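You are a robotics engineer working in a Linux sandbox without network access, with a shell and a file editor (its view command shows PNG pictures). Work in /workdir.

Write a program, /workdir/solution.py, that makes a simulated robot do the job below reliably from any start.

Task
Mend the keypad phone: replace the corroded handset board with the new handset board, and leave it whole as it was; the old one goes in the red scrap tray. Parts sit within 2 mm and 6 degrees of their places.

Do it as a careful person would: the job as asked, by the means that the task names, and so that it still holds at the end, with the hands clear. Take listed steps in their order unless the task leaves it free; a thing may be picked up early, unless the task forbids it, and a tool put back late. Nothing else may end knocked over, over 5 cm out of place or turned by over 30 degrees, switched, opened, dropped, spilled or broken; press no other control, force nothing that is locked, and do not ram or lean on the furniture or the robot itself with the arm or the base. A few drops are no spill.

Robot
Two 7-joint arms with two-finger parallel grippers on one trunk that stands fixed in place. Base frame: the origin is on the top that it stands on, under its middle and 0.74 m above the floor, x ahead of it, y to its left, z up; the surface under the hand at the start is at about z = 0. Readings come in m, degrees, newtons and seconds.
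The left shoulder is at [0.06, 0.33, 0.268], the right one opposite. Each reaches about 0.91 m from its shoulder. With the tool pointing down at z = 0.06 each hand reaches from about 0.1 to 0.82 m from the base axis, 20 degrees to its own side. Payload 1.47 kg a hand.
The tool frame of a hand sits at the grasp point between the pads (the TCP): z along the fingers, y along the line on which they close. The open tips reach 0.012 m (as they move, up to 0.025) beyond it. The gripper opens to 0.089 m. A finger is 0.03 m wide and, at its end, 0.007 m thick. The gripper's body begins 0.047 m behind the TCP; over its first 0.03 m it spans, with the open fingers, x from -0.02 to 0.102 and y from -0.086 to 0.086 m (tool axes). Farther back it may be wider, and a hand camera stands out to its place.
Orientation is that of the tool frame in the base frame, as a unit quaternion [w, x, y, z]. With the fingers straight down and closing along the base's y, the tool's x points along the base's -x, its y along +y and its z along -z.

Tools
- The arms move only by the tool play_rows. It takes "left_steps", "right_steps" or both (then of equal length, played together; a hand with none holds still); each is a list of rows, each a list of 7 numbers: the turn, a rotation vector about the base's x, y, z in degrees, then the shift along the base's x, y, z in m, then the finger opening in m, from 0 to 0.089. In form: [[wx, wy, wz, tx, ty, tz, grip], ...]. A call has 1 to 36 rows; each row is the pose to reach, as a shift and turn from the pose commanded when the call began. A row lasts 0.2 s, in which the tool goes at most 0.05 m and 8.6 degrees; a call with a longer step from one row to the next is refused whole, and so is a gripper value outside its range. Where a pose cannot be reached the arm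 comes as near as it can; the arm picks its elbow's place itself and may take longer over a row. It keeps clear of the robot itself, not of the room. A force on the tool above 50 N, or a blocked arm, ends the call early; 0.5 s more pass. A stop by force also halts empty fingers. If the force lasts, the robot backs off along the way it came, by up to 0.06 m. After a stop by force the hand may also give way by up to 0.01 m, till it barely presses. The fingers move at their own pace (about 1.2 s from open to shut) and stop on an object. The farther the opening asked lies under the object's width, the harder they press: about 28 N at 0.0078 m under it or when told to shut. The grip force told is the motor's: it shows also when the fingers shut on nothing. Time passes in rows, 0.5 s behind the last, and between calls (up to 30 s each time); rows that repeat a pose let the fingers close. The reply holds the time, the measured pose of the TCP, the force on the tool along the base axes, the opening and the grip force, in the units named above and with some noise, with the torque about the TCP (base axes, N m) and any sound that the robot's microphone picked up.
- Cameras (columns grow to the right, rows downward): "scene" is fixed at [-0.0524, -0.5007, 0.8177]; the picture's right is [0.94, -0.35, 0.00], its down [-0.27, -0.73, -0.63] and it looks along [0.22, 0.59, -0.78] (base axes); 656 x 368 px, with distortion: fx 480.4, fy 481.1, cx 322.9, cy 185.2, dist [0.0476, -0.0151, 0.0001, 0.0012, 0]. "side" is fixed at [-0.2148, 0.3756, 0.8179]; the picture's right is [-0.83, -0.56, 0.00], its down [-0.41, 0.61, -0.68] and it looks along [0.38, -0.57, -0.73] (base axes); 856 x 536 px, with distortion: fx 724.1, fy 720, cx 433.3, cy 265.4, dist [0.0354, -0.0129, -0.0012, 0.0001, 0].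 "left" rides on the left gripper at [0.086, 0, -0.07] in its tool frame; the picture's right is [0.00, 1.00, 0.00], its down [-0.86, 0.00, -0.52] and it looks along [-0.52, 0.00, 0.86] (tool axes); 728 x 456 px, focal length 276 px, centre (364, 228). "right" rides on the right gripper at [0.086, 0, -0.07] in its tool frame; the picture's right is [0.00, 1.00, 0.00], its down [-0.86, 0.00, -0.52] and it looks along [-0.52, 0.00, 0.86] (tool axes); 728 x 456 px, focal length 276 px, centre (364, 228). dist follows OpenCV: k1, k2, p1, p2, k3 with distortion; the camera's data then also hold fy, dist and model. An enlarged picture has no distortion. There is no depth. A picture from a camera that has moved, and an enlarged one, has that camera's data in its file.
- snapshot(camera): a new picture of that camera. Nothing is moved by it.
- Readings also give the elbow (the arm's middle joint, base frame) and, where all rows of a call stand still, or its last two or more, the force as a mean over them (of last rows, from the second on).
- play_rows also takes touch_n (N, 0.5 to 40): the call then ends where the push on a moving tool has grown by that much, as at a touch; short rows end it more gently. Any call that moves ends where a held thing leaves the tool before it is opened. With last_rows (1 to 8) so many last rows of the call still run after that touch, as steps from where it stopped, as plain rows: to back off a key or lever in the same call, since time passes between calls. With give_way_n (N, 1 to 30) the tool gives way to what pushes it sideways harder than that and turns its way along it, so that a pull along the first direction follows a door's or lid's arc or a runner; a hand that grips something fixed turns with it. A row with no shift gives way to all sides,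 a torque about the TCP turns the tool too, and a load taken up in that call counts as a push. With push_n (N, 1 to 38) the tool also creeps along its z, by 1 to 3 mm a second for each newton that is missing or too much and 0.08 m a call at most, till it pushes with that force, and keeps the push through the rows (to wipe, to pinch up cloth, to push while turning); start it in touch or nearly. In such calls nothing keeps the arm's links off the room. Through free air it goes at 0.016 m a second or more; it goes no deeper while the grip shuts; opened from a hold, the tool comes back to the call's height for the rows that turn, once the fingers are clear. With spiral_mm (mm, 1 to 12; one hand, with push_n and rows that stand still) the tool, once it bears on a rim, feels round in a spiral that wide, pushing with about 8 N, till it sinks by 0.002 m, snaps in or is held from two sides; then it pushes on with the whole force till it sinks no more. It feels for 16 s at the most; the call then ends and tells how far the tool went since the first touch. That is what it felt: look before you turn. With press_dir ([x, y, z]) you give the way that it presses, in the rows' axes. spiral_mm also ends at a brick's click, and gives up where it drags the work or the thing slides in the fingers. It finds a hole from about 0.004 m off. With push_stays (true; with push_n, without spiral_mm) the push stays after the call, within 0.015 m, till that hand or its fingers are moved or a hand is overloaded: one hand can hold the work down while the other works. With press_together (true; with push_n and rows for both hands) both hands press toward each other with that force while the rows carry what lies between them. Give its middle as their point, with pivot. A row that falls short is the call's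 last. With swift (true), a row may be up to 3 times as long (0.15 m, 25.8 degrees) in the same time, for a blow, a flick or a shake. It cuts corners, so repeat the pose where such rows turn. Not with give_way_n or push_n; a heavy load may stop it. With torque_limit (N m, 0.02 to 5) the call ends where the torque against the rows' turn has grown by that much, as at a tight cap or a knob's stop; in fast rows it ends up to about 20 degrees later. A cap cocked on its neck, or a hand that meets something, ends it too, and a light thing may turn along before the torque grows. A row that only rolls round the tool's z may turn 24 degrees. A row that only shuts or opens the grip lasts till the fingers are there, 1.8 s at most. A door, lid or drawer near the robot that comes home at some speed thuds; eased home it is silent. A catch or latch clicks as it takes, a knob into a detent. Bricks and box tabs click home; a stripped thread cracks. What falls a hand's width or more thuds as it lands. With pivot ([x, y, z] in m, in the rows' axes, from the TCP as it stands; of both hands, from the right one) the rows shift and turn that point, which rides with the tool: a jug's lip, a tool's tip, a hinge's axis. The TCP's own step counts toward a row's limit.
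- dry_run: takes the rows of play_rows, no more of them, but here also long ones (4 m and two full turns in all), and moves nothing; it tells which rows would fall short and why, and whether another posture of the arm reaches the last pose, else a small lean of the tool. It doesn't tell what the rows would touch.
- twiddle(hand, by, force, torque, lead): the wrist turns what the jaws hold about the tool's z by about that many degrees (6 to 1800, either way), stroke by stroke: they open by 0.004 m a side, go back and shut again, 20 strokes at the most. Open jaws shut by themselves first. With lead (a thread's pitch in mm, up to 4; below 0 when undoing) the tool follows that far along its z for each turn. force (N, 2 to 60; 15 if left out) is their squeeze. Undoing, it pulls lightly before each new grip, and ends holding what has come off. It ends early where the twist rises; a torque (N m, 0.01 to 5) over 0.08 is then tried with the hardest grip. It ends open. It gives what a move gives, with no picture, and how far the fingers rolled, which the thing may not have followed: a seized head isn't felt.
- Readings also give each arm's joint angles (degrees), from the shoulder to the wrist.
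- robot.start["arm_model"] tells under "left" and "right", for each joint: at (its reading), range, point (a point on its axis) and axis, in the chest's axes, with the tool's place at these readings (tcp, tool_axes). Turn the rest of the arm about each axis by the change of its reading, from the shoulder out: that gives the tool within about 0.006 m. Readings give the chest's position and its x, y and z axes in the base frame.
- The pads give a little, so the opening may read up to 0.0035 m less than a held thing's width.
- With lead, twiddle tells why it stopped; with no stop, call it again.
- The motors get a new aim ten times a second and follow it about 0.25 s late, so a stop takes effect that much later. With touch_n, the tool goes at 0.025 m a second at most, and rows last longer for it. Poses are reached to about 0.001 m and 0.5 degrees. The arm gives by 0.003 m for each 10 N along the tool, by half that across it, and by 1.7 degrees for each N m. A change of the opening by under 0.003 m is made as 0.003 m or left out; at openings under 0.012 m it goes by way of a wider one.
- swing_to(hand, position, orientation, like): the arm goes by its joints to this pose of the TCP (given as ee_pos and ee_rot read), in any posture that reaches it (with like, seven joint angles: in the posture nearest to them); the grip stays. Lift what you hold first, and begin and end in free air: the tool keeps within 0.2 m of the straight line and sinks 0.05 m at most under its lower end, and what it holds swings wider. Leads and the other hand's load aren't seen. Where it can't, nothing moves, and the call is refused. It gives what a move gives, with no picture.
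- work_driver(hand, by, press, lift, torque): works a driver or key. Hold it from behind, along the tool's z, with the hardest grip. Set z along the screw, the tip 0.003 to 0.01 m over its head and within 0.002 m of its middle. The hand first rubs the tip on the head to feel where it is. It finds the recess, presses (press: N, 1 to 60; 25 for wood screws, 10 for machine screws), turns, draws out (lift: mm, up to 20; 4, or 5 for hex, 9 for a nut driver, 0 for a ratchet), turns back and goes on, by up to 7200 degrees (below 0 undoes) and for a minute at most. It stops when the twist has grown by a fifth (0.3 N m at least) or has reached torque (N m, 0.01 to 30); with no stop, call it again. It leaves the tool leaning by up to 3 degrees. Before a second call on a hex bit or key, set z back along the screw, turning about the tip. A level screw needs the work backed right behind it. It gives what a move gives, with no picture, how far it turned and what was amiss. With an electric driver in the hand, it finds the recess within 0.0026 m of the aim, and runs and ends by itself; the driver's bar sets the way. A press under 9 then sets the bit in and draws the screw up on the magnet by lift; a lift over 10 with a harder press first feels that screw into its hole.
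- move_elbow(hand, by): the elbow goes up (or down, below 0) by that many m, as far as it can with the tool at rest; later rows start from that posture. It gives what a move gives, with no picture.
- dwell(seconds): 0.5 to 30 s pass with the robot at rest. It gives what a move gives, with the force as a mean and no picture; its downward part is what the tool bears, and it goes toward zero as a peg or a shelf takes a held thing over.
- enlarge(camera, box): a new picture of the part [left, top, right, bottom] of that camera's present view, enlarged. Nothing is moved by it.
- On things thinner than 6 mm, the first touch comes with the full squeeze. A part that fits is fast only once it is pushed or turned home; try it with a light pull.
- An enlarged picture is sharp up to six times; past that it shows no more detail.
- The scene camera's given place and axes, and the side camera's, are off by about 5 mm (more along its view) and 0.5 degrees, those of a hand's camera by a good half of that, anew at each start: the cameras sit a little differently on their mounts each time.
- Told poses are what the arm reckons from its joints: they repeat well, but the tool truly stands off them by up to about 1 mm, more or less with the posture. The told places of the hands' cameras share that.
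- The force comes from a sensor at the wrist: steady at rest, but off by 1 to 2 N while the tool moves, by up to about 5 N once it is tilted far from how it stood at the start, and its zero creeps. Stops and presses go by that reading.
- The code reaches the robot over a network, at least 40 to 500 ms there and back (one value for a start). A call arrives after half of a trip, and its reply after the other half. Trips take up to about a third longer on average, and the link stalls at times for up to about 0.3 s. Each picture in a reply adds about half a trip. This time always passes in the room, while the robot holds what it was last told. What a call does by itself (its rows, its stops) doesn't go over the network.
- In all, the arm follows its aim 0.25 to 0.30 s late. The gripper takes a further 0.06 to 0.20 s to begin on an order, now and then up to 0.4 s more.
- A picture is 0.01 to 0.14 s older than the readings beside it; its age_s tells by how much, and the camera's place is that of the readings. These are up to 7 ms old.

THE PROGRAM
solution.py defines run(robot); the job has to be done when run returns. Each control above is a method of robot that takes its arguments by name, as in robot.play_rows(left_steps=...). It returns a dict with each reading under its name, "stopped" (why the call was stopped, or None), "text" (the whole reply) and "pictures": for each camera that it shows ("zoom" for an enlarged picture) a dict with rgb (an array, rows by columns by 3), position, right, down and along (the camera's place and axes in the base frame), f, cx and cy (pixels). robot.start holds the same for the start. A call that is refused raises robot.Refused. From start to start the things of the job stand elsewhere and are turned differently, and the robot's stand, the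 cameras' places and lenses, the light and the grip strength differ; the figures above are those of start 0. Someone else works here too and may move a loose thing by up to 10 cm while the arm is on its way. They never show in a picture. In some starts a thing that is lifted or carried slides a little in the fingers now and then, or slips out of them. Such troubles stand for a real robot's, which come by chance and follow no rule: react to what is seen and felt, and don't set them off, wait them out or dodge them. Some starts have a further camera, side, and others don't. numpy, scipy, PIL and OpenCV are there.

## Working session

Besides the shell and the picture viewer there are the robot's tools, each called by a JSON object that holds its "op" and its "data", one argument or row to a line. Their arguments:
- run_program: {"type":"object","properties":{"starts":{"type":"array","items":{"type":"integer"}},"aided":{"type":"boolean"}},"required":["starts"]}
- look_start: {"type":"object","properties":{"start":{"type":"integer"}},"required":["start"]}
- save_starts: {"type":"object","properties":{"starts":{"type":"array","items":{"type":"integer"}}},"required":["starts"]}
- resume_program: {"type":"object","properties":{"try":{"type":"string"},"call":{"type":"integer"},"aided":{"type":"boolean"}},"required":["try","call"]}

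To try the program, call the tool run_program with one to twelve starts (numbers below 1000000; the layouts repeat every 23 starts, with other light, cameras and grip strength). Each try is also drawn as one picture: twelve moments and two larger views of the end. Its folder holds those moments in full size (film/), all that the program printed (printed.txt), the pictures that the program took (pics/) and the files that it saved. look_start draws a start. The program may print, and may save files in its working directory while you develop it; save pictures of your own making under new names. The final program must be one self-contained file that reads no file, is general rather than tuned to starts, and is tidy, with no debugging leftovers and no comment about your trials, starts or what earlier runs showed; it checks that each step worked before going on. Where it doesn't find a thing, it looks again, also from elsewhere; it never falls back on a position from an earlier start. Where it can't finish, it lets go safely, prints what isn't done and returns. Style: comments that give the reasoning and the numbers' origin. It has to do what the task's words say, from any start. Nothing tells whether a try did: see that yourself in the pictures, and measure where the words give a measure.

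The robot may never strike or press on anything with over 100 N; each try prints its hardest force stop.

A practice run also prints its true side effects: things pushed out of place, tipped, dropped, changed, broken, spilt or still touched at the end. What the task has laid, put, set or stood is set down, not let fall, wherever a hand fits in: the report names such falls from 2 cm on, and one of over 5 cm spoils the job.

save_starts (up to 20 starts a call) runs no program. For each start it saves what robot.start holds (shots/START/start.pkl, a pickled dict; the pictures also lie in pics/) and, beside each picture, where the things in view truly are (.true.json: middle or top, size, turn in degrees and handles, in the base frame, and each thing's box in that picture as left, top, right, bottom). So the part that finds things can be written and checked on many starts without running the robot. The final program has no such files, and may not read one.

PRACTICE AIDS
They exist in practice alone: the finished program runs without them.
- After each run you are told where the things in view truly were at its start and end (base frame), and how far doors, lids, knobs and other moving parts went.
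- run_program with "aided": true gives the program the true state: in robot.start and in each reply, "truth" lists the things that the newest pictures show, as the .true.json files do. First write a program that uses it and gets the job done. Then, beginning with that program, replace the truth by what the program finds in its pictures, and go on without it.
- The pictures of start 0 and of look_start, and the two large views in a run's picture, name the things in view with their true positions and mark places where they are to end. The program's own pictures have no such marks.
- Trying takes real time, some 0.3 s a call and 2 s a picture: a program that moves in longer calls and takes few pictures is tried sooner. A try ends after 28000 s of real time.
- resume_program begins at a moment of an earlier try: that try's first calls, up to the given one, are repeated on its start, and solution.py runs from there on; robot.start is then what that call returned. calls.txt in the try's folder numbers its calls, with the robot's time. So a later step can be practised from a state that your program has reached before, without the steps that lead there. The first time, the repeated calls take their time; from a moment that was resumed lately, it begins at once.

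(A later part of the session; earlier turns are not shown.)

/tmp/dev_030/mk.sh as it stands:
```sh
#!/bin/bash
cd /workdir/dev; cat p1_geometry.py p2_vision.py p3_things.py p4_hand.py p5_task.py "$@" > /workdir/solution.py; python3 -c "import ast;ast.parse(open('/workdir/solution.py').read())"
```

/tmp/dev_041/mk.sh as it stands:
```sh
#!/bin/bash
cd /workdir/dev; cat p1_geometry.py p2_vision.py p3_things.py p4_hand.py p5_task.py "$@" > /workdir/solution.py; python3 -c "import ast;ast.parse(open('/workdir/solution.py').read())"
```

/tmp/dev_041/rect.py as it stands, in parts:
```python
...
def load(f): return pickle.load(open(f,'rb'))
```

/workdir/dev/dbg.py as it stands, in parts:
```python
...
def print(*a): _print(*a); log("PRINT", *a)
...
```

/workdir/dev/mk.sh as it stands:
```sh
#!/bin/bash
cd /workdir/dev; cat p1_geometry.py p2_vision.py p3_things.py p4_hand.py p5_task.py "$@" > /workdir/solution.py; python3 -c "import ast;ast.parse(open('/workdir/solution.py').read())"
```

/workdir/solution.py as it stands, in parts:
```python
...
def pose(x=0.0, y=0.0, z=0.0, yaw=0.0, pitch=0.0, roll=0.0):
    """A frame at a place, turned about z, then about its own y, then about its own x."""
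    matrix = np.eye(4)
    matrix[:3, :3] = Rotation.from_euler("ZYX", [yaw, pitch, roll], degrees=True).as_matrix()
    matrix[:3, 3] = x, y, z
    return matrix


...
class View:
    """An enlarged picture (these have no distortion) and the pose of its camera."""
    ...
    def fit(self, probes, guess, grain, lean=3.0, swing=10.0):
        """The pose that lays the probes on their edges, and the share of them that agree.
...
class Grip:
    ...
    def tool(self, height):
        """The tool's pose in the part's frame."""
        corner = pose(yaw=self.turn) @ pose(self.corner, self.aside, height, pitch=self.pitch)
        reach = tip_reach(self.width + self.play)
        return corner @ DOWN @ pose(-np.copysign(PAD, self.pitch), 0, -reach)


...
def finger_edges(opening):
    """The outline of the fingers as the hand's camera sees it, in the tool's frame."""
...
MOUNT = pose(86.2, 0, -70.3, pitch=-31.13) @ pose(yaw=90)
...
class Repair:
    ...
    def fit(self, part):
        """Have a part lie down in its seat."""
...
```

```bash
cd /workdir; cat > /tmp/surv.py <<'E'
import sys, glob, json, pickle, numpy as np, cv2
sys.path.insert(0,'/workdir')
from solution import *
from multiprocessing import Pool
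cv2.setNumThreads(1)
def pic(f):
    d=json.load(open(f+'.json')); d['rgb']=cv2.imread(f+'.png')[...,::-1].copy(); return d
def job(a):
    s,d=a; out={'s':s}
    for side in ('left','right'):
        p=pic(f'{d}/pics/000_{side}'); im=p['rgb'].astype(np.float32)
        sat=np.ptp(im,axis=-1)/(im.max(-1)+1); m=(sat<.25)&(im.max(-1)>70)
        g=np.median(im[m],0); gray=im.mean(-1)
        hp=gray-cv2.GaussianBlur(gray,(0,0),1.2); noise=np.median(np.abs(hp))*1.48
        gx=cv2.Sobel(cv2.GaussianBlur(gray,(0,0),.6),cv2.CV_32F,1,0); g2=cv2.Sobel(cv2.GaussianBlur(gray,(0,0),2.5),cv2.CV_32F,1,0)
        k=np.abs(g2)>np.percentile(np.abs(g2),99.5); sharp=np.percentile(np.abs(gx[k]),90)/np.percentile(np.abs(g2[k]),90)
        v=View(p,np.eye(4)); tool=v.told@inv(MOUNT)
        seen,q=max((v.fit(finger_edges(88.7),tool@pose(*sh),3.4,lean=.3,swing=.3) for sh in product((-6,0,6),repeat=3)),key=itemgetter(1))
        e=(inv(v.told)@tool@inv(seen)@v.told)[:3,3]
        out[side]=dict(lum=float(g.mean()),rg=float(g[0]/g[1]),bg=float(g[2]/g[1]),noise=float(noise),sharp=float(sharp),q=float(q),ex=e[0],ey=e[1],ez=e[2],f=p['f'])
    return out
if __name__=='__main__':
    A=[(s,f'shots/{s}') for s in range(100,260)]
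    old={}
    for d in sorted(glob.glob('runs/0[234]*_start*')):
        s=int(d.split('start')[1])
        if int(d[5:8])>=22 and glob.glob(d+'/pics/000_left.png') and len(glob.glob(d+'/pics/*.png'))>40: old.setdefault(s,d)
    A+=list(old.items())
    with Pool(2) as p: R=p.map(job,A)
    pickle.dump(R,open('/tmp/surv.pkl','wb'))
    for k in ('lum','rg','bg','noise','sharp','q','ex','ey','ez','f'):
        L=sorted((round(float(r[sd][k]),2),r['s'],sd[0]) for r in R for sd in ('left','right'))
        print(k,'med',L[len(L)//2][0],'\n   lo',L[:6],'\n   hi',L[-6:])
E
time OMP_NUM_THREADS=1 OPENBLAS_NUM_THREADS=1 python3 /tmp/surv.py
```

```text
lum med 147.67 
   lo [(87.33, 68, 'l'), (96.67, 234, 'r'), (109.0, 125, 'l'), (109.33, 180, 'l'), (109.67, 113, 'l'), (110.33, 77, 'l')] 
   hi [(194.33, 118, 'r'), (194.67, 31, 'l'), (195.0, 12, 'l'), (199.33, 65, 'r'), (210.0, 184, 'r'), (215.67, 250, 'l')]
rg med 1.02 
   lo [(0.87, 157, 'r'), (0.92, 26, 'l'), (0.93, 65, 'r'), (0.94, 20, 'r'), (0.94, 130, 'l'), (0.94, 151, 'l')] 
   hi [(1.11, 28, 'r'), (1.11, 63, 'r'), (1.11, 227, 'r'), (1.12, 198, 'r'), (1.15, 194, 'l'), (1.18, 221, 'l')]
bg med 0.97 
   lo [(0.86, 154, 'r'), (0.88, 198, 'r'), (0.88, 244, 'l'), (0.89, 154, 'l'), (0.9, 6, 'l'), (0.9, 11, 'r')] 
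   hi [(1.04, 235, 'r'), (1.04, 258, 'l'), (1.05, 16, 'r'), (1.05, 208, 'r'), (1.07, 258, 'r'), (1.08, 157, 'r')]
noise med 1.36 
   lo [(0.68, 26, 'r'), (0.68, 27, 'l'), (0.69, 189, 'l'), (0.7, 235, 'r'), (0.73, 134, 'l'), (0.73, 202, 'r')] 
   hi [(2.54, 102, 'r'), (2.55, 6, 'r'), (2.58, 7, 'r'), (2.59, 254, 'l'), (2.6, 178, 'r'), (2.61, 169, 'l')]
sharp med 2.7 
   lo [(2.05, 30, 'l'), (2.05, 206, 'r'), (2.08, 216, 'r'), (2.09, 248, 'r'), (2.1, 198, 'r'), (2.1, 256, 'r')] 
   hi [(3.26, 258, 'l'), (3.27, 107, 'l'), (3.29, 25, 'l'), (3.31, 163, 'l'), (3.32, 67, 'l'), (3.35, 208, 'l')]
q med 0.96 
   lo [(0.65, 22, 'l'), (0.69, 40, 'l'), (0.69, 165, 'l'), (0.69, 175, 'l'), (0.73, 105, 'l'), (0.73, 120, 'l')] 
   hi [(1.0, 255, 'r'), (1.0, 256, 'l'), (1.0, 257, 'r'), (1.0, 258, 'r'), (1.0, 259, 'l'), (1.0, 259, 'r')]
ex med -0.1 
   lo [(-5.01, 100, 'r'), (-4.93, 225, 'l'), (-4.25, 166, 'r'), (-4.22, 74, 'l'), (-4.12, 149, 'l'), (-3.92, 191, 'l')] 
   hi [(4.13, 177, 'l'), (4.15, 206, 'r'), (4.2, 102, 'l'), (4.59, 109, 'l'), (5.38, 159, 'l'), (6.08, 70, 'l')]
ey med -0.14 
   lo [(-5.09, 34, 'l'), (-4.84, 71, 'r'), (-4.31, 211, 'l'), (-4.26, 133, 'l'), (-4.19, 74, 'l'), (-4.08, 101, 'l')] 
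   hi [(3.53, 42, 'r'), (3.53, 249, 'l'), (3.56, 57, 'r'), (3.6, 172, 'l'), (3.65, 168, 'l'), (3.68, 182, 'r')]
ez med 0.59 
   lo [(-7.07, 113, 'r'), (-7.06, 190, 'l'), (-7.02, 32, 'l'), (-7.01, 196, 'l'), (-6.95, 70, 'r'), (-6.92, 65, 'l')] 
   hi [(8.67, 222, 'r'), (9.47, 239, 'l'), (9.53, 78, 'r'), (10.05, 258, 'r'), (10.48, 16, 'r'), (10.54, 132, 'r')]
f med 276.0 
   lo [(276.0, 0, 'l'), (276.0, 0, 'r'), (276.0, 1, 'l'), (276.0, 1, 'r'), (276.0, 2, 'l'), (276.0, 2, 'r')] 
   hi [(276.0, 257, 'l'), (276.0, 257, 'r'), (276.0, 258, 'l'), (276.0, 258, 'r'), (276.0, 259, 'l'), (276.0, 259, 'r')]
real	2m2.536s
user	2m35.684s
sys	0m3.448s
```

```bash
cd /workdir; cp solution.py /tmp/final_047.py; dev/mk.sh dbg.py
```

```text
(no output)
```

{"op": "run_program", "data": {
  "starts": [70,157,221,198,154,234,125,250,184,206,258,130],
  "aided": false
}}

```text
start 70: the program ran to its end; ended at 622 s after 333 calls; force stops 0; side effects: none; picture: runs/055_start70/film.png
truly, at the start (base frame, m): new handset board middle [0.102, -0.14, 0.015], turned -89.0 degrees; keypad middle [0.163, 0.0, 0.031], turned -90.0 degrees; small display middle [0.211, 0.0, 0.029], turned -90.0 degrees; front cover middle [0.19, 0.0, 0.029], turned -90.0 degrees; scrap top [0.267, -0.162, 0.006], turned -110.0 degrees; leaflet middle [0.475, -0.034, 0.133], turned -97.0 degrees; red scrap tray middle [0.267, -0.162, 0.015], turned -110.0 degrees; cream cover rest middle [0.185, 0.185, 0.008], turned -90.0 degrees; washer middle [0.247, -0.447, 0.015], turned -90.0 degrees; washer middle [0.247, -0.492, 0.015], turned -90.0 degrees; clamp jaw middle [0.18, -0.451, 0.015], turned -90.0 degrees
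truly, at the end (base frame, m): new handset board middle [0.19, 0.0, 0.027], turned -90.0 degrees; keypad middle [0.163, 0.0, 0.031], turned -90.0 degrees; small display middle [0.212, 0.0, 0.029], turned -90.0 degrees; receiver capsule middle [0.24, 0.0, 0.029], turned -90.0 degrees; front cover middle [0.19, 0.0, 0.029], turned -90.0 degrees; corroded handset board middle [0.267, -0.163, 0.007], turned 161.0 degrees; scrap top [0.267, -0.162, 0.006], turned -110.0 degrees; washer middle [0.247, -0.492, 0.015], turned -90.0 degrees; thumb nut middle [0.247, -0.56, 0.014], turned -90.0 degrees; washer middle [0.247, -0.447, 0.015], turned -90.0 degrees; cleaned circuit board middle [0.185, -0.545, 0.015], turned -90.0 degrees; brown return box right front ear middle [0.271, 0.631, 0.002], turned to -0.0 degrees (shut 90.0, open 0.0); leaflet middle [0.469, -0.74, 0.133], turned -90.0 degrees; clamp jaw middle [0.18, -0.451, 0.015], turned -90.0 degrees; grey clamp rest middle [0.185, -0.515, 0.008], turned -90.0 degrees; mended orange phone middle [0.15, 0.465, 0.008], turned -90.0 degrees
truly, parts that move: brown return box right front ear turns from 90 (shut) to 0 (open) degrees: -0 at the start, -0 to -0 on the way, -0 at the end; brown return box inner wall turns from 90 (shut) to 0 (open) degrees: -0 at the start, -0 to -0 on the way, -0 at the end; brown return box wall top turns from 90 (shut) to 0 (open) degrees: -0 at the start, -0 to -0 on the way, -0 at the end; brown return box front wall turns from 90 (shut) to 0 (open) degrees: -0 at the start, -0 to -0 on the way, -0 at the end; brown return box right side turns from 90 (shut) to 0 (open) degrees: 0 at the start, 0 to 0 on the way, 0 at the end
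Trying again: the keypad slipped out of the fingers.

start 157: the program ran to its end; ended at 509 s after 307 calls; force stops 0; side effects: none; picture: runs/055_start157/film.png
truly, at the start (base frame, m): new handset board middle [0.106, -0.13, 0.015], turned -98.0 degrees; keypad middle [0.163, 0.0, 0.031], turned -90.0 degrees; small display middle [0.211, 0.0, 0.029], turned -90.0 degrees; front cover middle [0.19, 0.0, 0.029], turned -90.0 degrees; scrap top [0.275, -0.165, 0.006], turned -73.0 degrees; leaflet middle [0.46, 0.002, 0.133], turned -92.0 degrees; washer middle [0.247, -0.447, 0.015], turned -90.0 degrees; red scrap tray middle [0.275, -0.165, 0.015], turned -73.0 degrees; cream cover rest middle [0.185, 0.185, 0.008], turned -90.0 degrees; thumb nut middle [0.247, -0.56, 0.014], turned -90.0 degrees; grey clamp rest middle [0.185, -0.515, 0.008], turned -90.0 degrees; cleaned circuit board middle [0.185, -0.545, 0.015], turned -90.0 degrees; clamp jaw middle [0.12, -0.451, 0.015], turned -90.0 degrees
truly, at the end (base frame, m): new handset board middle [0.19, 0.0, 0.027], turned -90.0 degrees; keypad middle [0.163, 0.0, 0.031], turned -90.0 degrees; small display middle [0.212, 0.0, 0.029], turned -90.0 degrees; receiver capsule middle [0.24, 0.0, 0.029], turned -91.0 degrees; front cover middle [0.19, 0.0, 0.029], turned -90.0 degrees; corroded handset board middle [0.275, -0.165, 0.007], turned -163.0 degrees; scrap top [0.275, -0.165, 0.006], turned -73.0 degrees; washer middle [0.247, -0.492, 0.015], turned -90.0 degrees; thumb nut middle [0.247, -0.56, 0.014], turned -90.0 degrees; washer middle [0.247, -0.447, 0.015], turned -90.0 degrees; cleaned circuit board middle [0.185, -0.545, 0.015], turned -90.0 degrees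; leaflet middle [0.469, -0.74, 0.133], turned -90.0 degrees; clamp jaw middle [0.18, -0.451, 0.015], turned -90.0 degrees; grey clamp rest middle [0.185, -0.515, 0.008], turned -90.0 degrees; copper heat sink middle [0.12, -0.555, 0.012], turned -90.0 degrees; clamp jaw middle [0.12, -0.451, 0.015], turned -90.0 degrees

start 221: the program ran to its end; ended at 703 s after 378 calls; force stops 0; side effects: none; picture: runs/055_start221/film.png
truly, at the start (base frame, m): new handset board middle [0.116, -0.129, 0.015], turned -89.0 degrees; keypad middle [0.163, 0.0, 0.031], turned -90.0 degrees; small display middle [0.211, 0.0, 0.029], turned -90.0 degrees; front cover middle [0.19, 0.0, 0.029], turned -90.0 degrees; scrap top [0.31, -0.042, 0.006], turned -86.0 degrees; leaflet middle [0.483, 0.099, 0.133], turned -92.0 degrees; red scrap tray middle [0.31, -0.042, 0.015], turned -86.0 degrees; cream cover rest middle [0.185, 0.185, 0.008], turned -90.0 degrees; washer middle [0.247, -0.492, 0.015], turned -90.0 degrees; clamp jaw middle [0.18, -0.451, 0.015], turned -90.0 degrees; purple board rest middle [0.117, -0.167, 0.008], turned -89.0 degrees; thumb nut middle [0.247, -0.56, 0.014], turned -90.0 degrees; grey clamp rest middle [0.185, -0.515, 0.008], turned -90.0 degrees; clamp jaw middle [0.12, -0.451, 0.015], turned -90.0 degrees
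truly, at the end (base frame, m): new handset board middle [0.19, 0.0, 0.027], turned -90.0 degrees; keypad middle [0.163, 0.0, 0.031], turned -90.0 degrees; small display middle [0.211, 0.0, 0.029], turned -90.0 degrees; receiver capsule middle [0.239, 0.0, 0.029], turned -90.0 degrees; front cover middle [0.19, 0.0, 0.029], turned -90.0 degrees; corroded handset board middle [0.31, -0.043, 0.007], turned -177.0 degrees; scrap top [0.31, -0.042, 0.006], turned -86.0 degrees; washer middle [0.247, -0.492, 0.015], turned -90.0 degrees; thumb nut middle [0.247, -0.56, 0.014], turned -90.0 degrees; washer middle [0.247, -0.447, 0.015], turned -90.0 degrees; cleaned circuit board middle [0.185, -0.545, 0.015], turned -90.0 degrees; brown return box right front ear middle [0.271, 0.631, 0.002], turned to -0.0 degrees (shut 90.0, open 0.0); leaflet middle [0.469, -0.74, 0.133], turned -90.0 degrees; clamp jaw middle [0.18, -0.451, 0.015], turned -90.0 degrees; grey clamp rest middle [0.185, -0.515, 0.008], turned -90.0 degrees; mended orange phone middle [0.15, 0.465, 0.008], turned -90.0 degrees
truly, parts that move: brown return box right front ear turns from 90 (shut) to 0 (open) degrees: -0 at the start, -0 to -0 on the way, -0 at the end; brown return box inner wall turns from 90 (shut) to 0 (open) degrees: -0 at the start, -0 to -0 on the way, -0 at the end; brown return box right side turns from 90 (shut) to 0 (open) degrees: 0 at the start, 0 to 0 on the way, 0 at the end; brown return box left front ear turns from 90 (shut) to 0 (open) degrees: -0 at the start, -0 to -0 on the way, -0 at the end
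Trying another grip: the fingers do not get down round the keypad.
Trying another grip: the fingers do not get down round the keypad.
Trying another grip: the fingers do not get down round the keypad.
Trying another grip: the jaws shut to 25.2 mm, not on the keypad.
Trying another grip: the fingers do not get down round the keypad.

start 198: the program ran to its end; ended at 567 s after 302 calls; force stops 0; side effects: none; picture: runs/055_start198/film.png
truly, at the start (base frame, m): new handset board middle [0.116, -0.129, 0.015], turned -89.0 degrees; keypad middle [0.163, 0.0, 0.031], turned -90.0 degrees; small display middle [0.211, 0.0, 0.029], turned -90.0 degrees; front cover middle [0.19, 0.0, 0.029], turned -90.0 degrees; scrap top [0.31, -0.042, 0.006], turned -86.0 degrees; leaflet middle [0.483, 0.099, 0.133], turned -92.0 degrees; red scrap tray middle [0.31, -0.042, 0.015], turned -86.0 degrees; cream cover rest middle [0.185, 0.185, 0.008], turned -90.0 degrees; clamp jaw middle [0.18, -0.451, 0.015], turned -90.0 degrees; purple board rest middle [0.117, -0.167, 0.008], turned -89.0 degrees; clamp jaw middle [0.12, -0.451, 0.015], turned -90.0 degrees; thumb nut middle [0.247, -0.56, 0.014], turned -90.0 degrees; grey clamp rest middle [0.185, -0.515, 0.008], turned -90.0 degrees
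truly, at the end (base frame, m): new handset board middle [0.19, 0.0, 0.027], turned -90.0 degrees; keypad middle [0.163, 0.0, 0.031], turned -90.0 degrees; small display middle [0.212, 0.0, 0.029], turned -90.0 degrees; receiver capsule middle [0.239, 0.0, 0.029], turned -90.0 degrees; front cover middle [0.19, 0.0, 0.029], turned -90.0 degrees; corroded handset board middle [0.31, -0.042, 0.007], turned -176.0 degrees; scrap top [0.31, -0.042, 0.006], turned -86.0 degrees; washer middle [0.247, -0.492, 0.015], turned -90.0 degrees; thumb nut middle [0.247, -0.56, 0.014], turned -90.0 degrees; washer middle [0.247, -0.447, 0.015], turned -90.0 degrees; cleaned circuit board middle [0.185, -0.545, 0.015], turned -90.0 degrees; leaflet middle [0.469, -0.74, 0.133], turned -90.0 degrees; brown return box right front ear middle [0.271, 0.631, 0.002], turned to -0.0 degrees (shut 90.0, open 0.0); clamp jaw middle [0.18, -0.451, 0.015], turned -90.0 degrees; grey clamp rest middle [0.185, -0.515, 0.008], turned -90.0 degrees; mended orange phone middle [0.15, 0.465, 0.008], turned -90.0 degrees
truly, parts that move: brown return box right front ear turns from 90 (shut) to 0 (open) degrees: -0 at the start, -0 to -0 on the way, -0 at the end; brown return box inner wall turns from 90 (shut) to 0 (open) degrees: -0 at the start, -0 to -0 on the way, -0 at the end; brown return box wall top turns from 90 (shut) to 0 (open) degrees: -0 at the start, -0 to -0 on the way, -0 at the end; brown return box front wall turns from 90 (shut) to 0 (open) degrees: -0 at the start, -0 to -0 on the way, -0 at the end; brown return box right side turns from 90 (shut) to 0 (open) degrees: 0 at the start, 0 to 0 on the way, 0 at the end

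start 154: the program ran to its end; ended at 516 s after 303 calls; force stops 0; side effects: none; picture: runs/055_start154/film.png
truly, at the start (base frame, m): new handset board middle [0.056, -0.118, 0.015], turned -86.0 degrees; keypad middle [0.163, 0.0, 0.031], turned -90.0 degrees; small display middle [0.211, 0.0, 0.029], turned -90.0 degrees; front cover middle [0.19, 0.0, 0.029], turned -90.0 degrees; scrap top [0.24, -0.193, 0.006], turned -91.0 degrees; leaflet middle [0.462, -0.091, 0.133], turned -90.0 degrees; red scrap tray middle [0.24, -0.193, 0.015], turned -91.0 degrees; washer middle [0.247, -0.447, 0.015], turned -90.0 degrees; cream cover rest middle [0.185, 0.185, 0.008], turned -90.0 degrees; washer middle [0.247, -0.492, 0.015], turned -90.0 degrees; clamp jaw middle [0.18, -0.451, 0.015], turned -90.0 degrees
truly, at the end (base frame, m): new handset board middle [0.19, 0.0, 0.027], turned -90.0 degrees; keypad middle [0.163, 0.0, 0.031], turned -90.0 degrees; small display middle [0.212, 0.0, 0.029], turned -90.0 degrees; receiver capsule middle [0.239, 0.0, 0.029], turned -90.0 degrees; front cover middle [0.19, 0.0, 0.029], turned -90.0 degrees; corroded handset board middle [0.24, -0.194, 0.007], turned 179.0 degrees; scrap top [0.24, -0.193, 0.006], turned -91.0 degrees; washer middle [0.247, -0.492, 0.015], turned -90.0 degrees; thumb nut middle [0.247, -0.56, 0.014], turned -90.0 degrees; washer middle [0.247, -0.447, 0.015], turned -90.0 degrees; cleaned circuit board middle [0.185, -0.545, 0.015], turned -90.0 degrees; brown return box right front ear middle [0.271, 0.631, 0.002], turned to -0.0 degrees (shut 90.0, open 0.0); leaflet middle [0.469, -0.74, 0.133], turned -90.0 degrees; clamp jaw middle [0.18, -0.451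, 0.015], turned -90.0 degrees; grey clamp rest middle [0.185, -0.515, 0.008], turned -90.0 degrees; mended orange phone middle [0.15, 0.465, 0.008], turned -90.0 degrees
truly, parts that move: brown return box right front ear turns from 90 (shut) to 0 (open) degrees: -0 at the start, -0 to -0 on the way, -0 at the end; brown return box inner wall turns from 90 (shut) to 0 (open) degrees: -0 at the start, -0 to -0 on the way, -0 at the end; brown return box wall top turns from 90 (shut) to 0 (open) degrees: -0 at the start, -0 to -0 on the way, -0 at the end; brown return box front wall turns from 90 (shut) to 0 (open) degrees: -0 at the start, -0 to -0 on the way, -0 at the end; brown return box right side turns from 90 (shut) to 0 (open) degrees: 0 at the start, 0 to 0 on the way, 0 at the end

start 234: the program ran to its end; ended at 735 s after 361 calls; force stops 0; side effects: none; picture: runs/055_start234/film.png
truly, at the start (base frame, m): new handset board middle [0.114, -0.145, 0.015], turned -90.0 degrees; keypad middle [0.163, 0.0, 0.031], turned -90.0 degrees; small display middle [0.211, 0.0, 0.029], turned -90.0 degrees; front cover middle [0.19, 0.0, 0.029], turned -90.0 degrees; scrap top [0.261, -0.216, 0.006], turned -89.0 degrees; leaflet middle [0.501, 0.066, 0.133], turned -82.0 degrees; red scrap tray middle [0.261, -0.216, 0.015], turned -89.0 degrees; cream cover rest middle [0.185, 0.185, 0.008], turned -90.0 degrees; purple board rest middle [0.114, -0.183, 0.008], turned -90.0 degrees; grey clamp rest middle [0.185, -0.515, 0.008], turned -90.0 degrees
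truly, at the end (base frame, m): new handset board middle [0.19, 0.0, 0.027], turned -90.0 degrees; keypad middle [0.164, 0.0, 0.031], turned -90.0 degrees; small display middle [0.212, 0.0, 0.029], turned -90.0 degrees; receiver capsule middle [0.24, 0.0, 0.029], turned -90.0 degrees; front cover middle [0.19, 0.0, 0.029], turned -90.0 degrees; corroded handset board middle [0.261, -0.217, 0.007], turned -180.0 degrees; scrap top [0.261, -0.216, 0.006], turned -89.0 degrees; washer middle [0.247, -0.492, 0.015], turned -90.0 degrees; thumb nut middle [0.247, -0.56, 0.014], turned -90.0 degrees; washer middle [0.247, -0.447, 0.015], turned -90.0 degrees; cleaned circuit board middle [0.185, -0.545, 0.015], turned -90.0 degrees; leaflet middle [0.469, -0.74, 0.133], turned -90.0 degrees; brown return box right front ear middle [0.271, 0.631, 0.002], turned to -0.0 degrees (shut 90.0, open 0.0); clamp jaw middle [0.18, -0.451, 0.015], turned -90.0 degrees; grey clamp rest middle [0.185, -0.515, 0.008], turned -90.0 degrees; mended orange phone middle [0.15, 0.465, 0.008], turned -90.0 degrees
truly, parts that move: brown return box right front ear turns from 90 (shut) to 0 (open) degrees: -0 at the start, -0 to -0 on the way, -0 at the end; brown return box inner wall turns from 90 (shut) to 0 (open) degrees: -0 at the start, -0 to -0 on the way, -0 at the end; brown return box wall top turns from 90 (shut) to 0 (open) degrees: -0 at the start, -0 to -0 on the way, -0 at the end; brown return box front wall turns from 90 (shut) to 0 (open) degrees: -0 at the start, -0 to -0 on the way, -0 at the end; brown return box right side turns from 90 (shut) to 0 (open) degrees: 0 at the start, 0 to 0 on the way, 0 at the end; brown return box left front ear turns from 90 (shut)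 to 0 (open) degrees: -0 at the start, -0 to -0 on the way, -0 at the end
Trying again: the front cover slipped out of the fingers.
Trying another grip: the fingers do not get down round the front cover.
Trying another grip: the fingers do not get down round the front cover.
Trying another grip: the front cover does not show between the fingers.

start 125: the program ran to its end; ended at 596 s after 355 calls; force stops 0; side effects: none; picture: runs/055_start125/film.png
truly, at the start (base frame, m): new handset board middle [0.052, -0.146, 0.015], turned -92.0 degrees; keypad middle [0.163, 0.0, 0.031], turned -90.0 degrees; small display middle [0.211, 0.0, 0.029], turned -90.0 degrees; front cover middle [0.19, 0.0, 0.029], turned -90.0 degrees; scrap top [0.268, -0.143, 0.006], turned -102.0 degrees; leaflet middle [0.459, -0.096, 0.133], turned -95.0 degrees; red scrap tray middle [0.268, -0.143, 0.015], turned -102.0 degrees; washer middle [0.247, -0.447, 0.015], turned -90.0 degrees; washer middle [0.247, -0.492, 0.015], turned -90.0 degrees; clamp jaw middle [0.18, -0.451, 0.015], turned -90.0 degrees; cream cover rest middle [0.185, 0.185, 0.008], turned -90.0 degrees; clamp jaw middle [0.12, -0.451, 0.015], turned -90.0 degrees; thumb nut middle [0.247, -0.56, 0.014], turned -90.0 degrees; grey clamp rest middle [0.185, -0.515, 0.008], turned -90.0 degrees; cleaned circuit board middle [0.185, -0.545, 0.015], turned -90.0 degrees; purple board rest middle [0.05, -0.184, 0.008], turned -92.0 degrees
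truly, at the end (base frame, m): new handset board middle [0.19, 0.0, 0.027], turned -90.0 degrees; keypad middle [0.163, 0.0, 0.031], turned -90.0 degrees; small display middle [0.211, 0.0, 0.029], turned -90.0 degrees; receiver capsule middle [0.24, 0.0, 0.029], turned -90.0 degrees; front cover middle [0.19, 0.0, 0.029], turned -90.0 degrees; corroded handset board middle [0.268, -0.144, 0.007], turned 168.0 degrees; scrap top [0.268, -0.143, 0.006], turned -102.0 degrees; washer middle [0.247, -0.492, 0.015], turned -90.0 degrees; thumb nut middle [0.247, -0.56, 0.014], turned -90.0 degrees; washer middle [0.247, -0.447, 0.015], turned -90.0 degrees; cleaned circuit board middle [0.185, -0.545, 0.015], turned -90.0 degrees; leaflet middle [0.469, -0.74, 0.133], turned -90.0 degrees; clamp jaw middle [0.18, -0.451, 0.015], turned -90.0 degrees; grey clamp rest middle [0.185, -0.515, 0.008], turned -90.0 degrees; mended orange phone middle [0.15, 0.465, 0.008], turned -90.0 degrees; brown return box inner wall middle [0.15, 0.577, 0.002], turned to -0.0 degrees (shut 90.0, open 0.0)
truly, parts that move: brown return box inner wall turns from 90 (shut) to 0 (open) degrees: -0 at the start, -0 to -0 on the way, -0 at the end; brown return box wall top turns from 90 (shut) to 0 (open) degrees: -0 at the start, -0 to -0 on the way, -0 at the end; brown return box front wall turns from 90 (shut) to 0 (open) degrees: -0 at the start, -0 to -0 on the way, -0 at the end; brown return box left front ear turns from 90 (shut) to 0 (open) degrees: -0 at the start, -0 to -0 on the way, -0 at the end
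Trying again: the front cover slipped out of the fingers.
Trying another grip: the fingers do not get down round the front cover.
Trying again: the keypad slipped out of the fingers.

start 250: the program ran to its end; ended at 567 s after 334 calls; force stops 0; side effects: none; picture: runs/055_start250/film.png
truly, at the start (base frame, m): new handset board middle [0.072, -0.141, 0.015], turned -94.0 degrees; keypad middle [0.163, 0.0, 0.031], turned -90.0 degrees; small display middle [0.211, 0.0, 0.029], turned -90.0 degrees; front cover middle [0.19, 0.0, 0.029], turned -90.0 degrees; scrap top [0.234, -0.153, 0.006], turned -78.0 degrees; leaflet middle [0.467, -0.009, 0.133], turned -86.0 degrees; washer middle [0.247, -0.492, 0.015], turned -90.0 degrees; clamp jaw middle [0.18, -0.451, 0.015], turned -90.0 degrees; red scrap tray middle [0.234, -0.153, 0.015], turned -78.0 degrees; thumb nut middle [0.247, -0.56, 0.014], turned -90.0 degrees; cream cover rest middle [0.185, 0.185, 0.008], turned -90.0 degrees; grey clamp rest middle [0.185, -0.515, 0.008], turned -90.0 degrees; cleaned circuit board middle [0.185, -0.545, 0.015], turned -90.0 degrees; clamp jaw middle [0.12, -0.451, 0.015], turned -90.0 degrees
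truly, at the end (base frame, m): new handset board middle [0.19, 0.0, 0.027], turned -90.0 degrees; keypad middle [0.163, 0.0, 0.031], turned -90.0 degrees; small display middle [0.212, 0.0, 0.029], turned -91.0 degrees; receiver capsule middle [0.239, 0.0, 0.029], turned -90.0 degrees; front cover middle [0.19, 0.0, 0.029], turned -90.0 degrees; corroded handset board middle [0.234, -0.153, 0.007], turned -168.0 degrees; scrap top [0.234, -0.153, 0.006], turned -78.0 degrees; washer middle [0.247, -0.492, 0.015], turned -90.0 degrees; thumb nut middle [0.247, -0.56, 0.014], turned -90.0 degrees; washer middle [0.247, -0.447, 0.015], turned -90.0 degrees; cleaned circuit board middle [0.185, -0.545, 0.015], turned -90.0 degrees; leaflet middle [0.469, -0.74, 0.133], turned -90.0 degrees; brown return box right front ear middle [0.271, 0.631, 0.002], turned to -0.0 degrees (shut 90.0, open 0.0); clamp jaw middle [0.18, -0.451, 0.015], turned -90.0 degrees; grey clamp rest middle [0.185, -0.515, 0.008], turned -90.0 degrees; mended orange phone middle [0.15, 0.465, 0.008], turned -90.0 degrees
truly, parts that move: brown return box right front ear turns from 90 (shut) to 0 (open) degrees: -0 at the start, -0 to -0 on the way, -0 at the end; brown return box inner wall turns from 90 (shut) to 0 (open) degrees: -0 at the start, -0 to -0 on the way, -0 at the end; brown return box front wall turns from 90 (shut) to 0 (open) degrees: -0 at the start, -0 to -0 on the way, -0 at the end; brown return box right side turns from 90 (shut) to 0 (open) degrees: 0 at the start, 0 to 0 on the way, 0 at the end
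Trying again: the keypad slipped out of the fingers.

start 184: the program ran to its end; ended at 570 s after 348 calls; force stops 0; side effects: none; picture: runs/055_start184/film.png
truly, at the start (base frame, m): new handset board middle [0.108, -0.139, 0.015], turned -98.0 degrees; keypad middle [0.163, 0.0, 0.031], turned -90.0 degrees; small display middle [0.211, 0.0, 0.029], turned -90.0 degrees; front cover middle [0.19, 0.0, 0.029], turned -90.0 degrees; scrap top [0.27, -0.207, 0.006], turned -84.0 degrees; leaflet middle [0.486, 0.122, 0.133], turned -89.0 degrees; red scrap tray middle [0.27, -0.207, 0.015], turned -84.0 degrees; washer middle [0.247, -0.447, 0.015], turned -90.0 degrees; washer middle [0.247, -0.492, 0.015], turned -90.0 degrees; cream cover rest middle [0.185, 0.185, 0.008], turned -90.0 degrees; clamp jaw middle [0.18, -0.451, 0.015], turned -90.0 degrees; purple board rest middle [0.103, -0.176, 0.008], turned -98.0 degrees; clamp jaw middle [0.12, -0.451, 0.015], turned -90.0 degrees; thumb nut middle [0.247, -0.56, 0.014], turned -90.0 degrees; grey clamp rest middle [0.185, -0.515, 0.008], turned -90.0 degrees; cleaned circuit board middle [0.185, -0.545, 0.015], turned -90.0 degrees
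truly, at the end (base frame, m): new handset board middle [0.19, 0.0, 0.027], turned -90.0 degrees; keypad middle [0.163, 0.0, 0.031], turned -90.0 degrees; small display middle [0.212, 0.0, 0.029], turned -90.0 degrees; receiver capsule middle [0.24, 0.0, 0.029], turned -90.0 degrees; front cover middle [0.19, 0.0, 0.029], turned -90.0 degrees; corroded handset board middle [0.269, -0.207, 0.007], turned -174.0 degrees; scrap top [0.27, -0.207, 0.006], turned -84.0 degrees; washer middle [0.247, -0.492, 0.015], turned -90.0 degrees; thumb nut middle [0.247, -0.56, 0.014], turned -90.0 degrees; washer middle [0.247, -0.447, 0.015], turned -90.0 degrees; cleaned circuit board middle [0.185, -0.545, 0.015], turned -90.0 degrees; brown return box right front ear middle [0.271, 0.631, 0.002], turned to -0.0 degrees (shut 90.0, open 0.0); leaflet middle [0.469, -0.74, 0.133], turned -90.0 degrees; clamp jaw middle [0.18, -0.451, 0.015], turned -90.0 degrees; grey clamp rest middle [0.185, -0.515, 0.008], turned -90.0 degrees; mended orange phone middle [0.15, 0.465, 0.008], turned -90.0 degrees
truly, parts that move: brown return box right front ear turns from 90 (shut) to 0 (open) degrees: -0 at the start, -0 to -0 on the way, -0 at the end; brown return box inner wall turns from 90 (shut) to 0 (open) degrees: -0 at the start, -0 to -0 on the way, -0 at the end; brown return box wall top turns from 90 (shut) to 0 (open) degrees: -0 at the start, -0 to -0 on the way, -0 at the end; brown return box front wall turns from 90 (shut) to 0 (open) degrees: -0 at the start, -0 to -0 on the way, -0 at the end; brown return box right side turns from 90 (shut) to 0 (open) degrees: 0 at the start, 0 to 0 on the way, 0 at the end; brown return box left front ear turns from 90 (shut) to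 0 (open) degrees: -0 at the start, -0 to -0 on the way, -0 at the end
Trying again: the keypad slipped out of the fingers.

start 206: the program ran to its end; ended at 647 s after 318 calls; force stops 0; side effects: none; picture: runs/055_start206/film.png
truly, at the start (base frame, m): new handset board middle [0.079, -0.123, 0.015], turned -93.0 degrees; keypad middle [0.163, 0.0, 0.031], turned -90.0 degrees; small display middle [0.211, 0.0, 0.029], turned -90.0 degrees; front cover middle [0.19, 0.0, 0.029], turned -90.0 degrees; scrap top [0.27, -0.142, 0.006], turned -78.0 degrees; leaflet middle [0.493, 0.037, 0.133], turned -101.0 degrees; red scrap tray middle [0.27, -0.142, 0.015], turned -78.0 degrees; cream cover rest middle [0.185, 0.185, 0.008], turned -90.0 degrees; clamp jaw middle [0.18, -0.451, 0.015], turned -90.0 degrees; thumb nut middle [0.247, -0.56, 0.014], turned -90.0 degrees; grey clamp rest middle [0.185, -0.515, 0.008], turned -90.0 degrees; clamp jaw middle [0.12, -0.451, 0.015], turned -90.0 degrees; cleaned circuit board middle [0.185, -0.545, 0.015], turned -90.0 degrees
truly, at the end (base frame, m): new handset board middle [0.19, 0.0, 0.027], turned -90.0 degrees; keypad middle [0.163, 0.0, 0.031], turned -90.0 degrees; small display middle [0.212, 0.0, 0.029], turned -90.0 degrees; receiver capsule middle [0.239, 0.0, 0.029], turned -88.0 degrees; front cover middle [0.19, 0.0, 0.029], turned -90.0 degrees; corroded handset board middle [0.27, -0.142, 0.007], turned -168.0 degrees; scrap top [0.269, -0.142, 0.006], turned -78.0 degrees; washer middle [0.247, -0.492, 0.015], turned -90.0 degrees; thumb nut middle [0.247, -0.56, 0.014], turned -90.0 degrees; washer middle [0.247, -0.447, 0.015], turned -90.0 degrees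; cleaned circuit board middle [0.185, -0.545, 0.015], turned -90.0 degrees; leaflet middle [0.469, -0.74, 0.133], turned -90.0 degrees; clamp jaw middle [0.18, -0.451, 0.015], turned -90.0 degrees; grey clamp rest middle [0.185, -0.515, 0.008], turned -90.0 degrees; mended orange phone middle [0.15, 0.465, 0.008], turned -90.0 degrees; brown return box inner wall middle [0.15, 0.577, 0.002], turned to -0.0 degrees (shut 90.0, open 0.0)
truly, parts that move: brown return box inner wall turns from 90 (shut) to 0 (open) degrees: -0 at the start, -0 to -0 on the way, -0 at the end; brown return box wall top turns from 90 (shut) to 0 (open) degrees: -0 at the start, -0 to -0 on the way, -0 at the end; brown return box front wall turns from 90 (shut) to 0 (open) degrees: -0 at the start, -0 to -0 on the way, -0 at the end; brown return box left front ear turns from 90 (shut) to 0 (open) degrees: -0 at the start, -0 to -0 on the way, -0 at the end
Trying again: the receiver capsule does not go into its seat.

start 258: the program ran to its end; ended at 539 s after 304 calls; force stops 0; side effects: none; picture: runs/055_start258/film.png
truly, at the start (base frame, m): new handset board middle [0.066, -0.115, 0.015], turned -103.0 degrees; keypad middle [0.163, 0.0, 0.031], turned -90.0 degrees; small display middle [0.211, 0.0, 0.029], turned -90.0 degrees; front cover middle [0.19, 0.0, 0.029], turned -90.0 degrees; scrap top [0.216, -0.211, 0.006], turned -102.0 degrees; leaflet middle [0.478, 0.096, 0.133], turned -88.0 degrees; red scrap tray middle [0.216, -0.211, 0.015], turned -102.0 degrees; cream cover rest middle [0.185, 0.185, 0.008], turned -90.0 degrees; clamp jaw middle [0.18, -0.451, 0.015], turned -90.0 degrees; clamp jaw middle [0.12, -0.451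, 0.015], turned -90.0 degrees
truly, at the end (base frame, m): new handset board middle [0.19, 0.0, 0.027], turned -90.0 degrees; keypad middle [0.163, 0.0, 0.031], turned -90.0 degrees; small display middle [0.211, 0.0, 0.029], turned -90.0 degrees; receiver capsule middle [0.239, 0.0, 0.029], turned -89.0 degrees; front cover middle [0.19, 0.0, 0.029], turned -90.0 degrees; corroded handset board middle [0.216, -0.212, 0.007], turned 168.0 degrees; scrap top [0.216, -0.211, 0.006], turned -102.0 degrees; washer middle [0.247, -0.492, 0.015], turned -90.0 degrees; thumb nut middle [0.247, -0.56, 0.014], turned -90.0 degrees; washer middle [0.247, -0.447, 0.015], turned -90.0 degrees; cleaned circuit board middle [0.185, -0.545, 0.015], turned -90.0 degrees; leaflet middle [0.469, -0.74, 0.133], turned -90.0 degrees; brown return box right front ear middle [0.271, 0.631, 0.002], turned to -0.0 degrees (shut 90.0, open 0.0); clamp jaw middle [0.18, -0.451, 0.015], turned -90.0 degrees; grey clamp rest middle [0.185, -0.515, 0.008], turned -90.0 degrees; mended orange phone middle [0.15, 0.465, 0.008], turned -90.0 degrees
truly, parts that move: brown return box right front ear turns from 90 (shut) to 0 (open) degrees: -0 at the start, -0 to -0 on the way, -0 at the end; brown return box inner wall turns from 90 (shut) to 0 (open) degrees: -0 at the start, -0 to -0 on the way, -0 at the end; brown return box wall top turns from 90 (shut) to 0 (open) degrees: -0 at the start, -0 to -0 on the way, -0 at the end; brown return box front wall turns from 90 (shut) to 0 (open) degrees: -0 at the start, -0 to -0 on the way, -0 at the end; brown return box right side turns from 90 (shut) to 0 (open) degrees: 0 at the start, 0 to 0 on the way, 0 at the end; brown return box left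 front ear turns from 90 (shut) to 0 (open) degrees: -0 at the start, -0 to -0 on the way, -0 at the end

start 130: the program ran to its end; ended at 626 s after 323 calls; force stops 0; side effects: none; picture: runs/055_start130/film.png
truly, at the start (base frame, m): new handset board middle [0.08, -0.133, 0.015], turned -95.0 degrees; keypad middle [0.163, 0.0, 0.031], turned -90.0 degrees; small display middle [0.211, 0.0, 0.029], turned -90.0 degrees; front cover middle [0.19, 0.0, 0.029], turned -90.0 degrees; scrap top [0.266, -0.225, 0.006], turned -97.0 degrees; leaflet middle [0.489, 0.012, 0.133], turned -96.0 degrees; red scrap tray middle [0.266, -0.225, 0.015], turned -97.0 degrees; clamp jaw middle [0.18, -0.451, 0.015], turned -90.0 degrees; grey clamp rest middle [0.185, -0.515, 0.008], turned -90.0 degrees; cleaned circuit board middle [0.185, -0.545, 0.015], turned -90.0 degrees; copper heat sink middle [0.12, -0.555, 0.012], turned -90.0 degrees; leaflet middle [0.469, -0.74, 0.133], turned -90.0 degrees
truly, at the end (base frame, m): new handset board middle [0.19, 0.0, 0.027], turned -90.0 degrees; keypad middle [0.163, 0.0, 0.031], turned -90.0 degrees; small display middle [0.212, 0.0, 0.029], turned -90.0 degrees; receiver capsule middle [0.24, 0.0, 0.029], turned -90.0 degrees; front cover middle [0.19, 0.0, 0.029], turned -90.0 degrees; corroded handset board middle [0.266, -0.227, 0.007], turned 172.0 degrees; scrap top [0.266, -0.225, 0.006], turned -97.0 degrees; washer middle [0.247, -0.492, 0.015], turned -90.0 degrees; thumb nut middle [0.247, -0.56, 0.014], turned -90.0 degrees; washer middle [0.247, -0.447, 0.015], turned -90.0 degrees; cleaned circuit board middle [0.185, -0.545, 0.015], turned -90.0 degrees; leaflet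 middle [0.469, -0.74, 0.133], turned -90.0 degrees; brown return box right front ear middle [0.271, 0.631, 0.002], turned to -0.0 degrees (shut 90.0, open 0.0); clamp jaw middle [0.18, -0.451, 0.015], turned -90.0 degrees; grey clamp rest middle [0.185, -0.515, 0.008], turned -90.0 degrees; mended orange phone middle [0.15, 0.465, 0.008], turned -90.0 degrees
truly, parts that move: brown return box right front ear turns from 90 (shut) to 0 (open) degrees: -0 at the start, -0 to -0 on the way, -0 at the end; brown return box inner wall turns from 90 (shut) to 0 (open) degrees: -0 at the start, -0 to -0 on the way, -0 at the end; brown return box wall top turns from 90 (shut) to 0 (open) degrees: -0 at the start, -0 to -0 on the way, -0 at the end; brown return box front wall turns from 90 (shut) to 0 (open) degrees: -0 at the start, -0 to -0 on the way, -0 at the end; brown return box right side turns from 90 (shut) to 0 (open) degrees: 0 at the start, 0 to 0 on the way, 0 at the end; brown return box left front ear turns from 90 (shut) to 0 (open) degrees: -0 at the start, -0 to -0 on the way, -0 at the end
Trying again: the receiver capsule does not go into its seat.
```

```bash
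cd /workdir; cat dev/cl.sh; grep -n "PRINT" runs/055_start221/log.txt | cut -c1-120; N=$(grep -n "PRINT" runs/055_start221/log.txt | head -1 | cut -d: -f1); sed -n "$((N-75)),$((N+3))p" runs/055_start221/log.txt | grep -v misfit | sed 's/ J \[.*//' | cut -c1-150
```

```text
#!/bin/bash
# cl.sh run from-pattern lines : compact log
f=/workdir/runs/$1/log.txt; n=$(grep -n -E "$2" $f | sed -n "${4:-1}p" | cut -d: -f1)
tail -n +$n $f | grep -v "> settle\|> release\|> let_go\|> bring_over\|> lower" | awk '/^ *#/ && !/stopped in/ {last=$0; next} /^ *#/ {print; last=""; next} {if (last!="" && ENVIRON["ALL"]) print last; last=""; print}' | sed -e 's/^ *//' -e 's/stopped in row \([0-9]*\) ([a-z ]*): the force on the tool changed.*/T\1/' -e 's/receiver //' -e 's/^look v/v/' -e 's/^misfit/m/' -e 's/Trying another grip: //' -e 's/\([0-9]\.[0-9]\)[0-9]/\1/g' | head -${3:-40} | cut -c1-${W:-120} | paste -sd' ' | sed -e 's/ \(v[0-9]\{3\}\|>\|#\|PRINT\)/\n\1/g'
138:PRINT Trying another grip: the fingers do not get down round the keypad.
154:PRINT Trying another grip: the fingers do not get down round the keypad.
169:PRINT Trying another grip: the fingers do not get down round the keypad.
198:PRINT Trying another grip: the jaws shut to 25.2 mm, not on the keypad.
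214:PRINT Trying another grip: the fingers do not get down round the keypad.
 > find cream rest 
      #36 t79 r (174.90 184.90 189.30|-0.00 -0.11 -0.00) F [0.0, 0.0, 0.1] w16.1 0.0 
    look v037 cream rest (185.12 184.64 6.29|0.11 -0.01 0.01) q 1.0 2
 > find front cover 
      #38 t82 r (217.80 238.00 65.90|0.00 0.00 -0.11) F [-0.1, 0.0, 0.0] w53.9 0.1 
    look v039 front cover (217.72 238.19 6.89|0.04 -0.26 -0.07) q 0.87 2
 > find cream rest 
      #40 t86 r (175.20 184.30 189.60|-0.11 0.11 0.11) F [0.4, -0.2, 0.0] w16.1 0.0 
    look v041 cream rest (185.24 184.97 6.23|0.12 0.01 0.05) q 1.0 2
 > find keypad 
      #42 t90 r (162.20 -0.70 66.10|0.46 0.23 0.12) F [0.3, 0.1, 0.1] w36.0 0.1 
    look v043 keypad (163.15 -0.21 26.93|0.31 -0.24 -0.34) q 0.9 4
 > clasp keypad (163.15 -0.21 26.93|0.31 0.00 0.00) G(t0 c15 p0 w33 a0) 
      #44 t92 r (164.10 0.00 61.40|0.00 0.23 0.11) F [0.2, 0.1, 0.1] w36.0 0.1 
   > settle (163.15 -0.21 61.14|0.31 0.00 180.00) 
      #45 t94 r (162.60 -0.10 60.90|0.34 -0.34 0.11) F [0.3, 0.2, -0.2] w36.0 0.1 
      #46 t96 r (163.10 -0.30 60.70|0.34 -0.11 -0.11) F [0.3, 0.0, -0.2] w36.0 0.0 
   > lower (163.15 -0.21 53.54|0.31 0.00 180.00) 
      #47 t99 r (163.20 0.20 54.30|0.34 -0.11 -0.11) F [0.3, 0.1, 0.2] w36.0 0.0 
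    look v048 keypad (163.13 -0.33 27.15|0.32 -0.17 -0.40) q 0.9 4
      #49 t102 r (163.70 -0.10 54.50|0.46 0.23 0.34) F [-0.3, -1.0, 3.0] w31.8 22.1 
      #50 t104 r (163.50 -0.20 60.30|0.46 0.23 0.34) F [0.2, -0.1, -0.3] w31.8 21.7 
      #51 t106 r (163.40 -0.40 66.10|0.46 0.23 0.34) F [0.3, 0.1, -0.1] w31.8 21.4 
    look v052 keypad (162.71 -0.02 37.71|0.35 -0.05 -0.35) q 0.9 4
    grip (0.63 -0.18 28.44|0.05 0.27 0.60)
 > bring_over (162.25 178.92 6.23|0.12 0.00 0.00) 
      #53 t109 r (162.80 178.50 65.50|0.23 -0.12 0.46) F [-0.1, 0.1, -0.4] w31.8 21.4 
    look v054 keypad (162.49 178.63 37.44|0.28 -0.35 -0.17) q 0.88 4
    grip (0.60 -0.19 28.41|0.04 0.25 0.62)
 > touch_down (162.25 178.92 6.23|0.12 0.00 0.00) 
      #55 t112 r (162.70 178.60 46.50|-0.23 0.35 0.92) F [0.3, 0.1, -0.2] w31.8 21.7 
   > lower (162.70 178.60 26.50|-0.23 0.35 -179.08) 
      #56 t116 r (162.80 178.70 34.80|-0.23 0.35 0.92) F [0.1, 0.0, 0.2] w31.8 21.3 stopped in row 21 (right hand): the force on the tool changed by a
 > release 
      #57 t118 r (163.00 178.90 34.90|-0.23 0.35 0.69) F [0.2, 0.3, 0.1] w36.0 0.1 
      #58 t121 r (162.60 178.70 66.30|-0.23 0.35 0.69) F [0.1, 0.0, -0.3] w36.0 0.0 
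 > find cream rest 
      #59 t124 r (175.50 184.40 189.80|0.23 0.34 -0.11) F [0.1, 0.0, 0.0] w16.1 0.0 
    look v060 cream rest (185.23 184.84 6.16|0.09 0.01 -0.00) q 1.0 2
 > find keypad 
      #61 t127 r (162.00 178.80 65.80|-0.34 0.00 0.23) F [0.1, 0.0, -0.2] w36.0 0.1 
    look v062 keypad (150.54 178.52 6.98|-0.08 -0.37 -0.43) q 0.9 9
      #63 t129 r (150.40 178.60 65.80|-0.34 0.00 0.23) F [-0.4, 0.1, 0.1] w36.0 0.1 
    look v064 keypad None q 0.57 205
      #65 t133 r (152.50 179.40 189.80|0.11 0.00 -0.34) F [-0.2, 0.4, 0.0] w16.1 0.1 
      #67 t138 r (150.10 177.30 189.50|0.11 -0.11 0.23) F [-0.1, 0.3, 0.1] w16.1 0.0 
    look v068 keypad (137.33 177.32 7.26|-0.12 -0.97 -0.37) q 1.0 4
      #69 t141 r (137.90 176.50 65.70|-0.57 0.00 -0.00) F [-0.2, 0.2, 0.0] w36.0 0.2 
    look v070 keypad (136.92 177.46 7.07|-0.12 -0.34 -0.24) q 0.9 4
 > clasp keypad (136.92 177.46 7.07|-0.12 0.00 0.00) G(t0 c15 p0 w33 a0) 
      #71 t144 r (136.70 177.80 40.90|-0.11 0.11 -0.00) F [0.0, 0.2, 0.2] w36.0 0.1 
   > settle (136.92 177.46 41.28|-0.12 0.00 180.00) 
   > lower (136.92 177.46 33.68|-0.12 0.00 180.00) 
      #72 t146 r (136.50 178.20 38.20|-0.11 0.11 -0.11) F [0.3, 0.3, 0.8] w36.0 0.0 stopped in row 7 (right hand): the force on the tool changed by as
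PRINT Trying another grip: the fingers do not get down round the keypad.
 > release 
      #73 t147 r (136.50 178.20 38.20|-0.11 0.11 -0.11) F [0.1, 0.2, 0.3] w36.0 0.1 
      #74 t150 r (136.80 177.90 65.70|-0.11 0.11 -0.00) F [0.0, 0.1, -0.1] w36.0 0.1 
```

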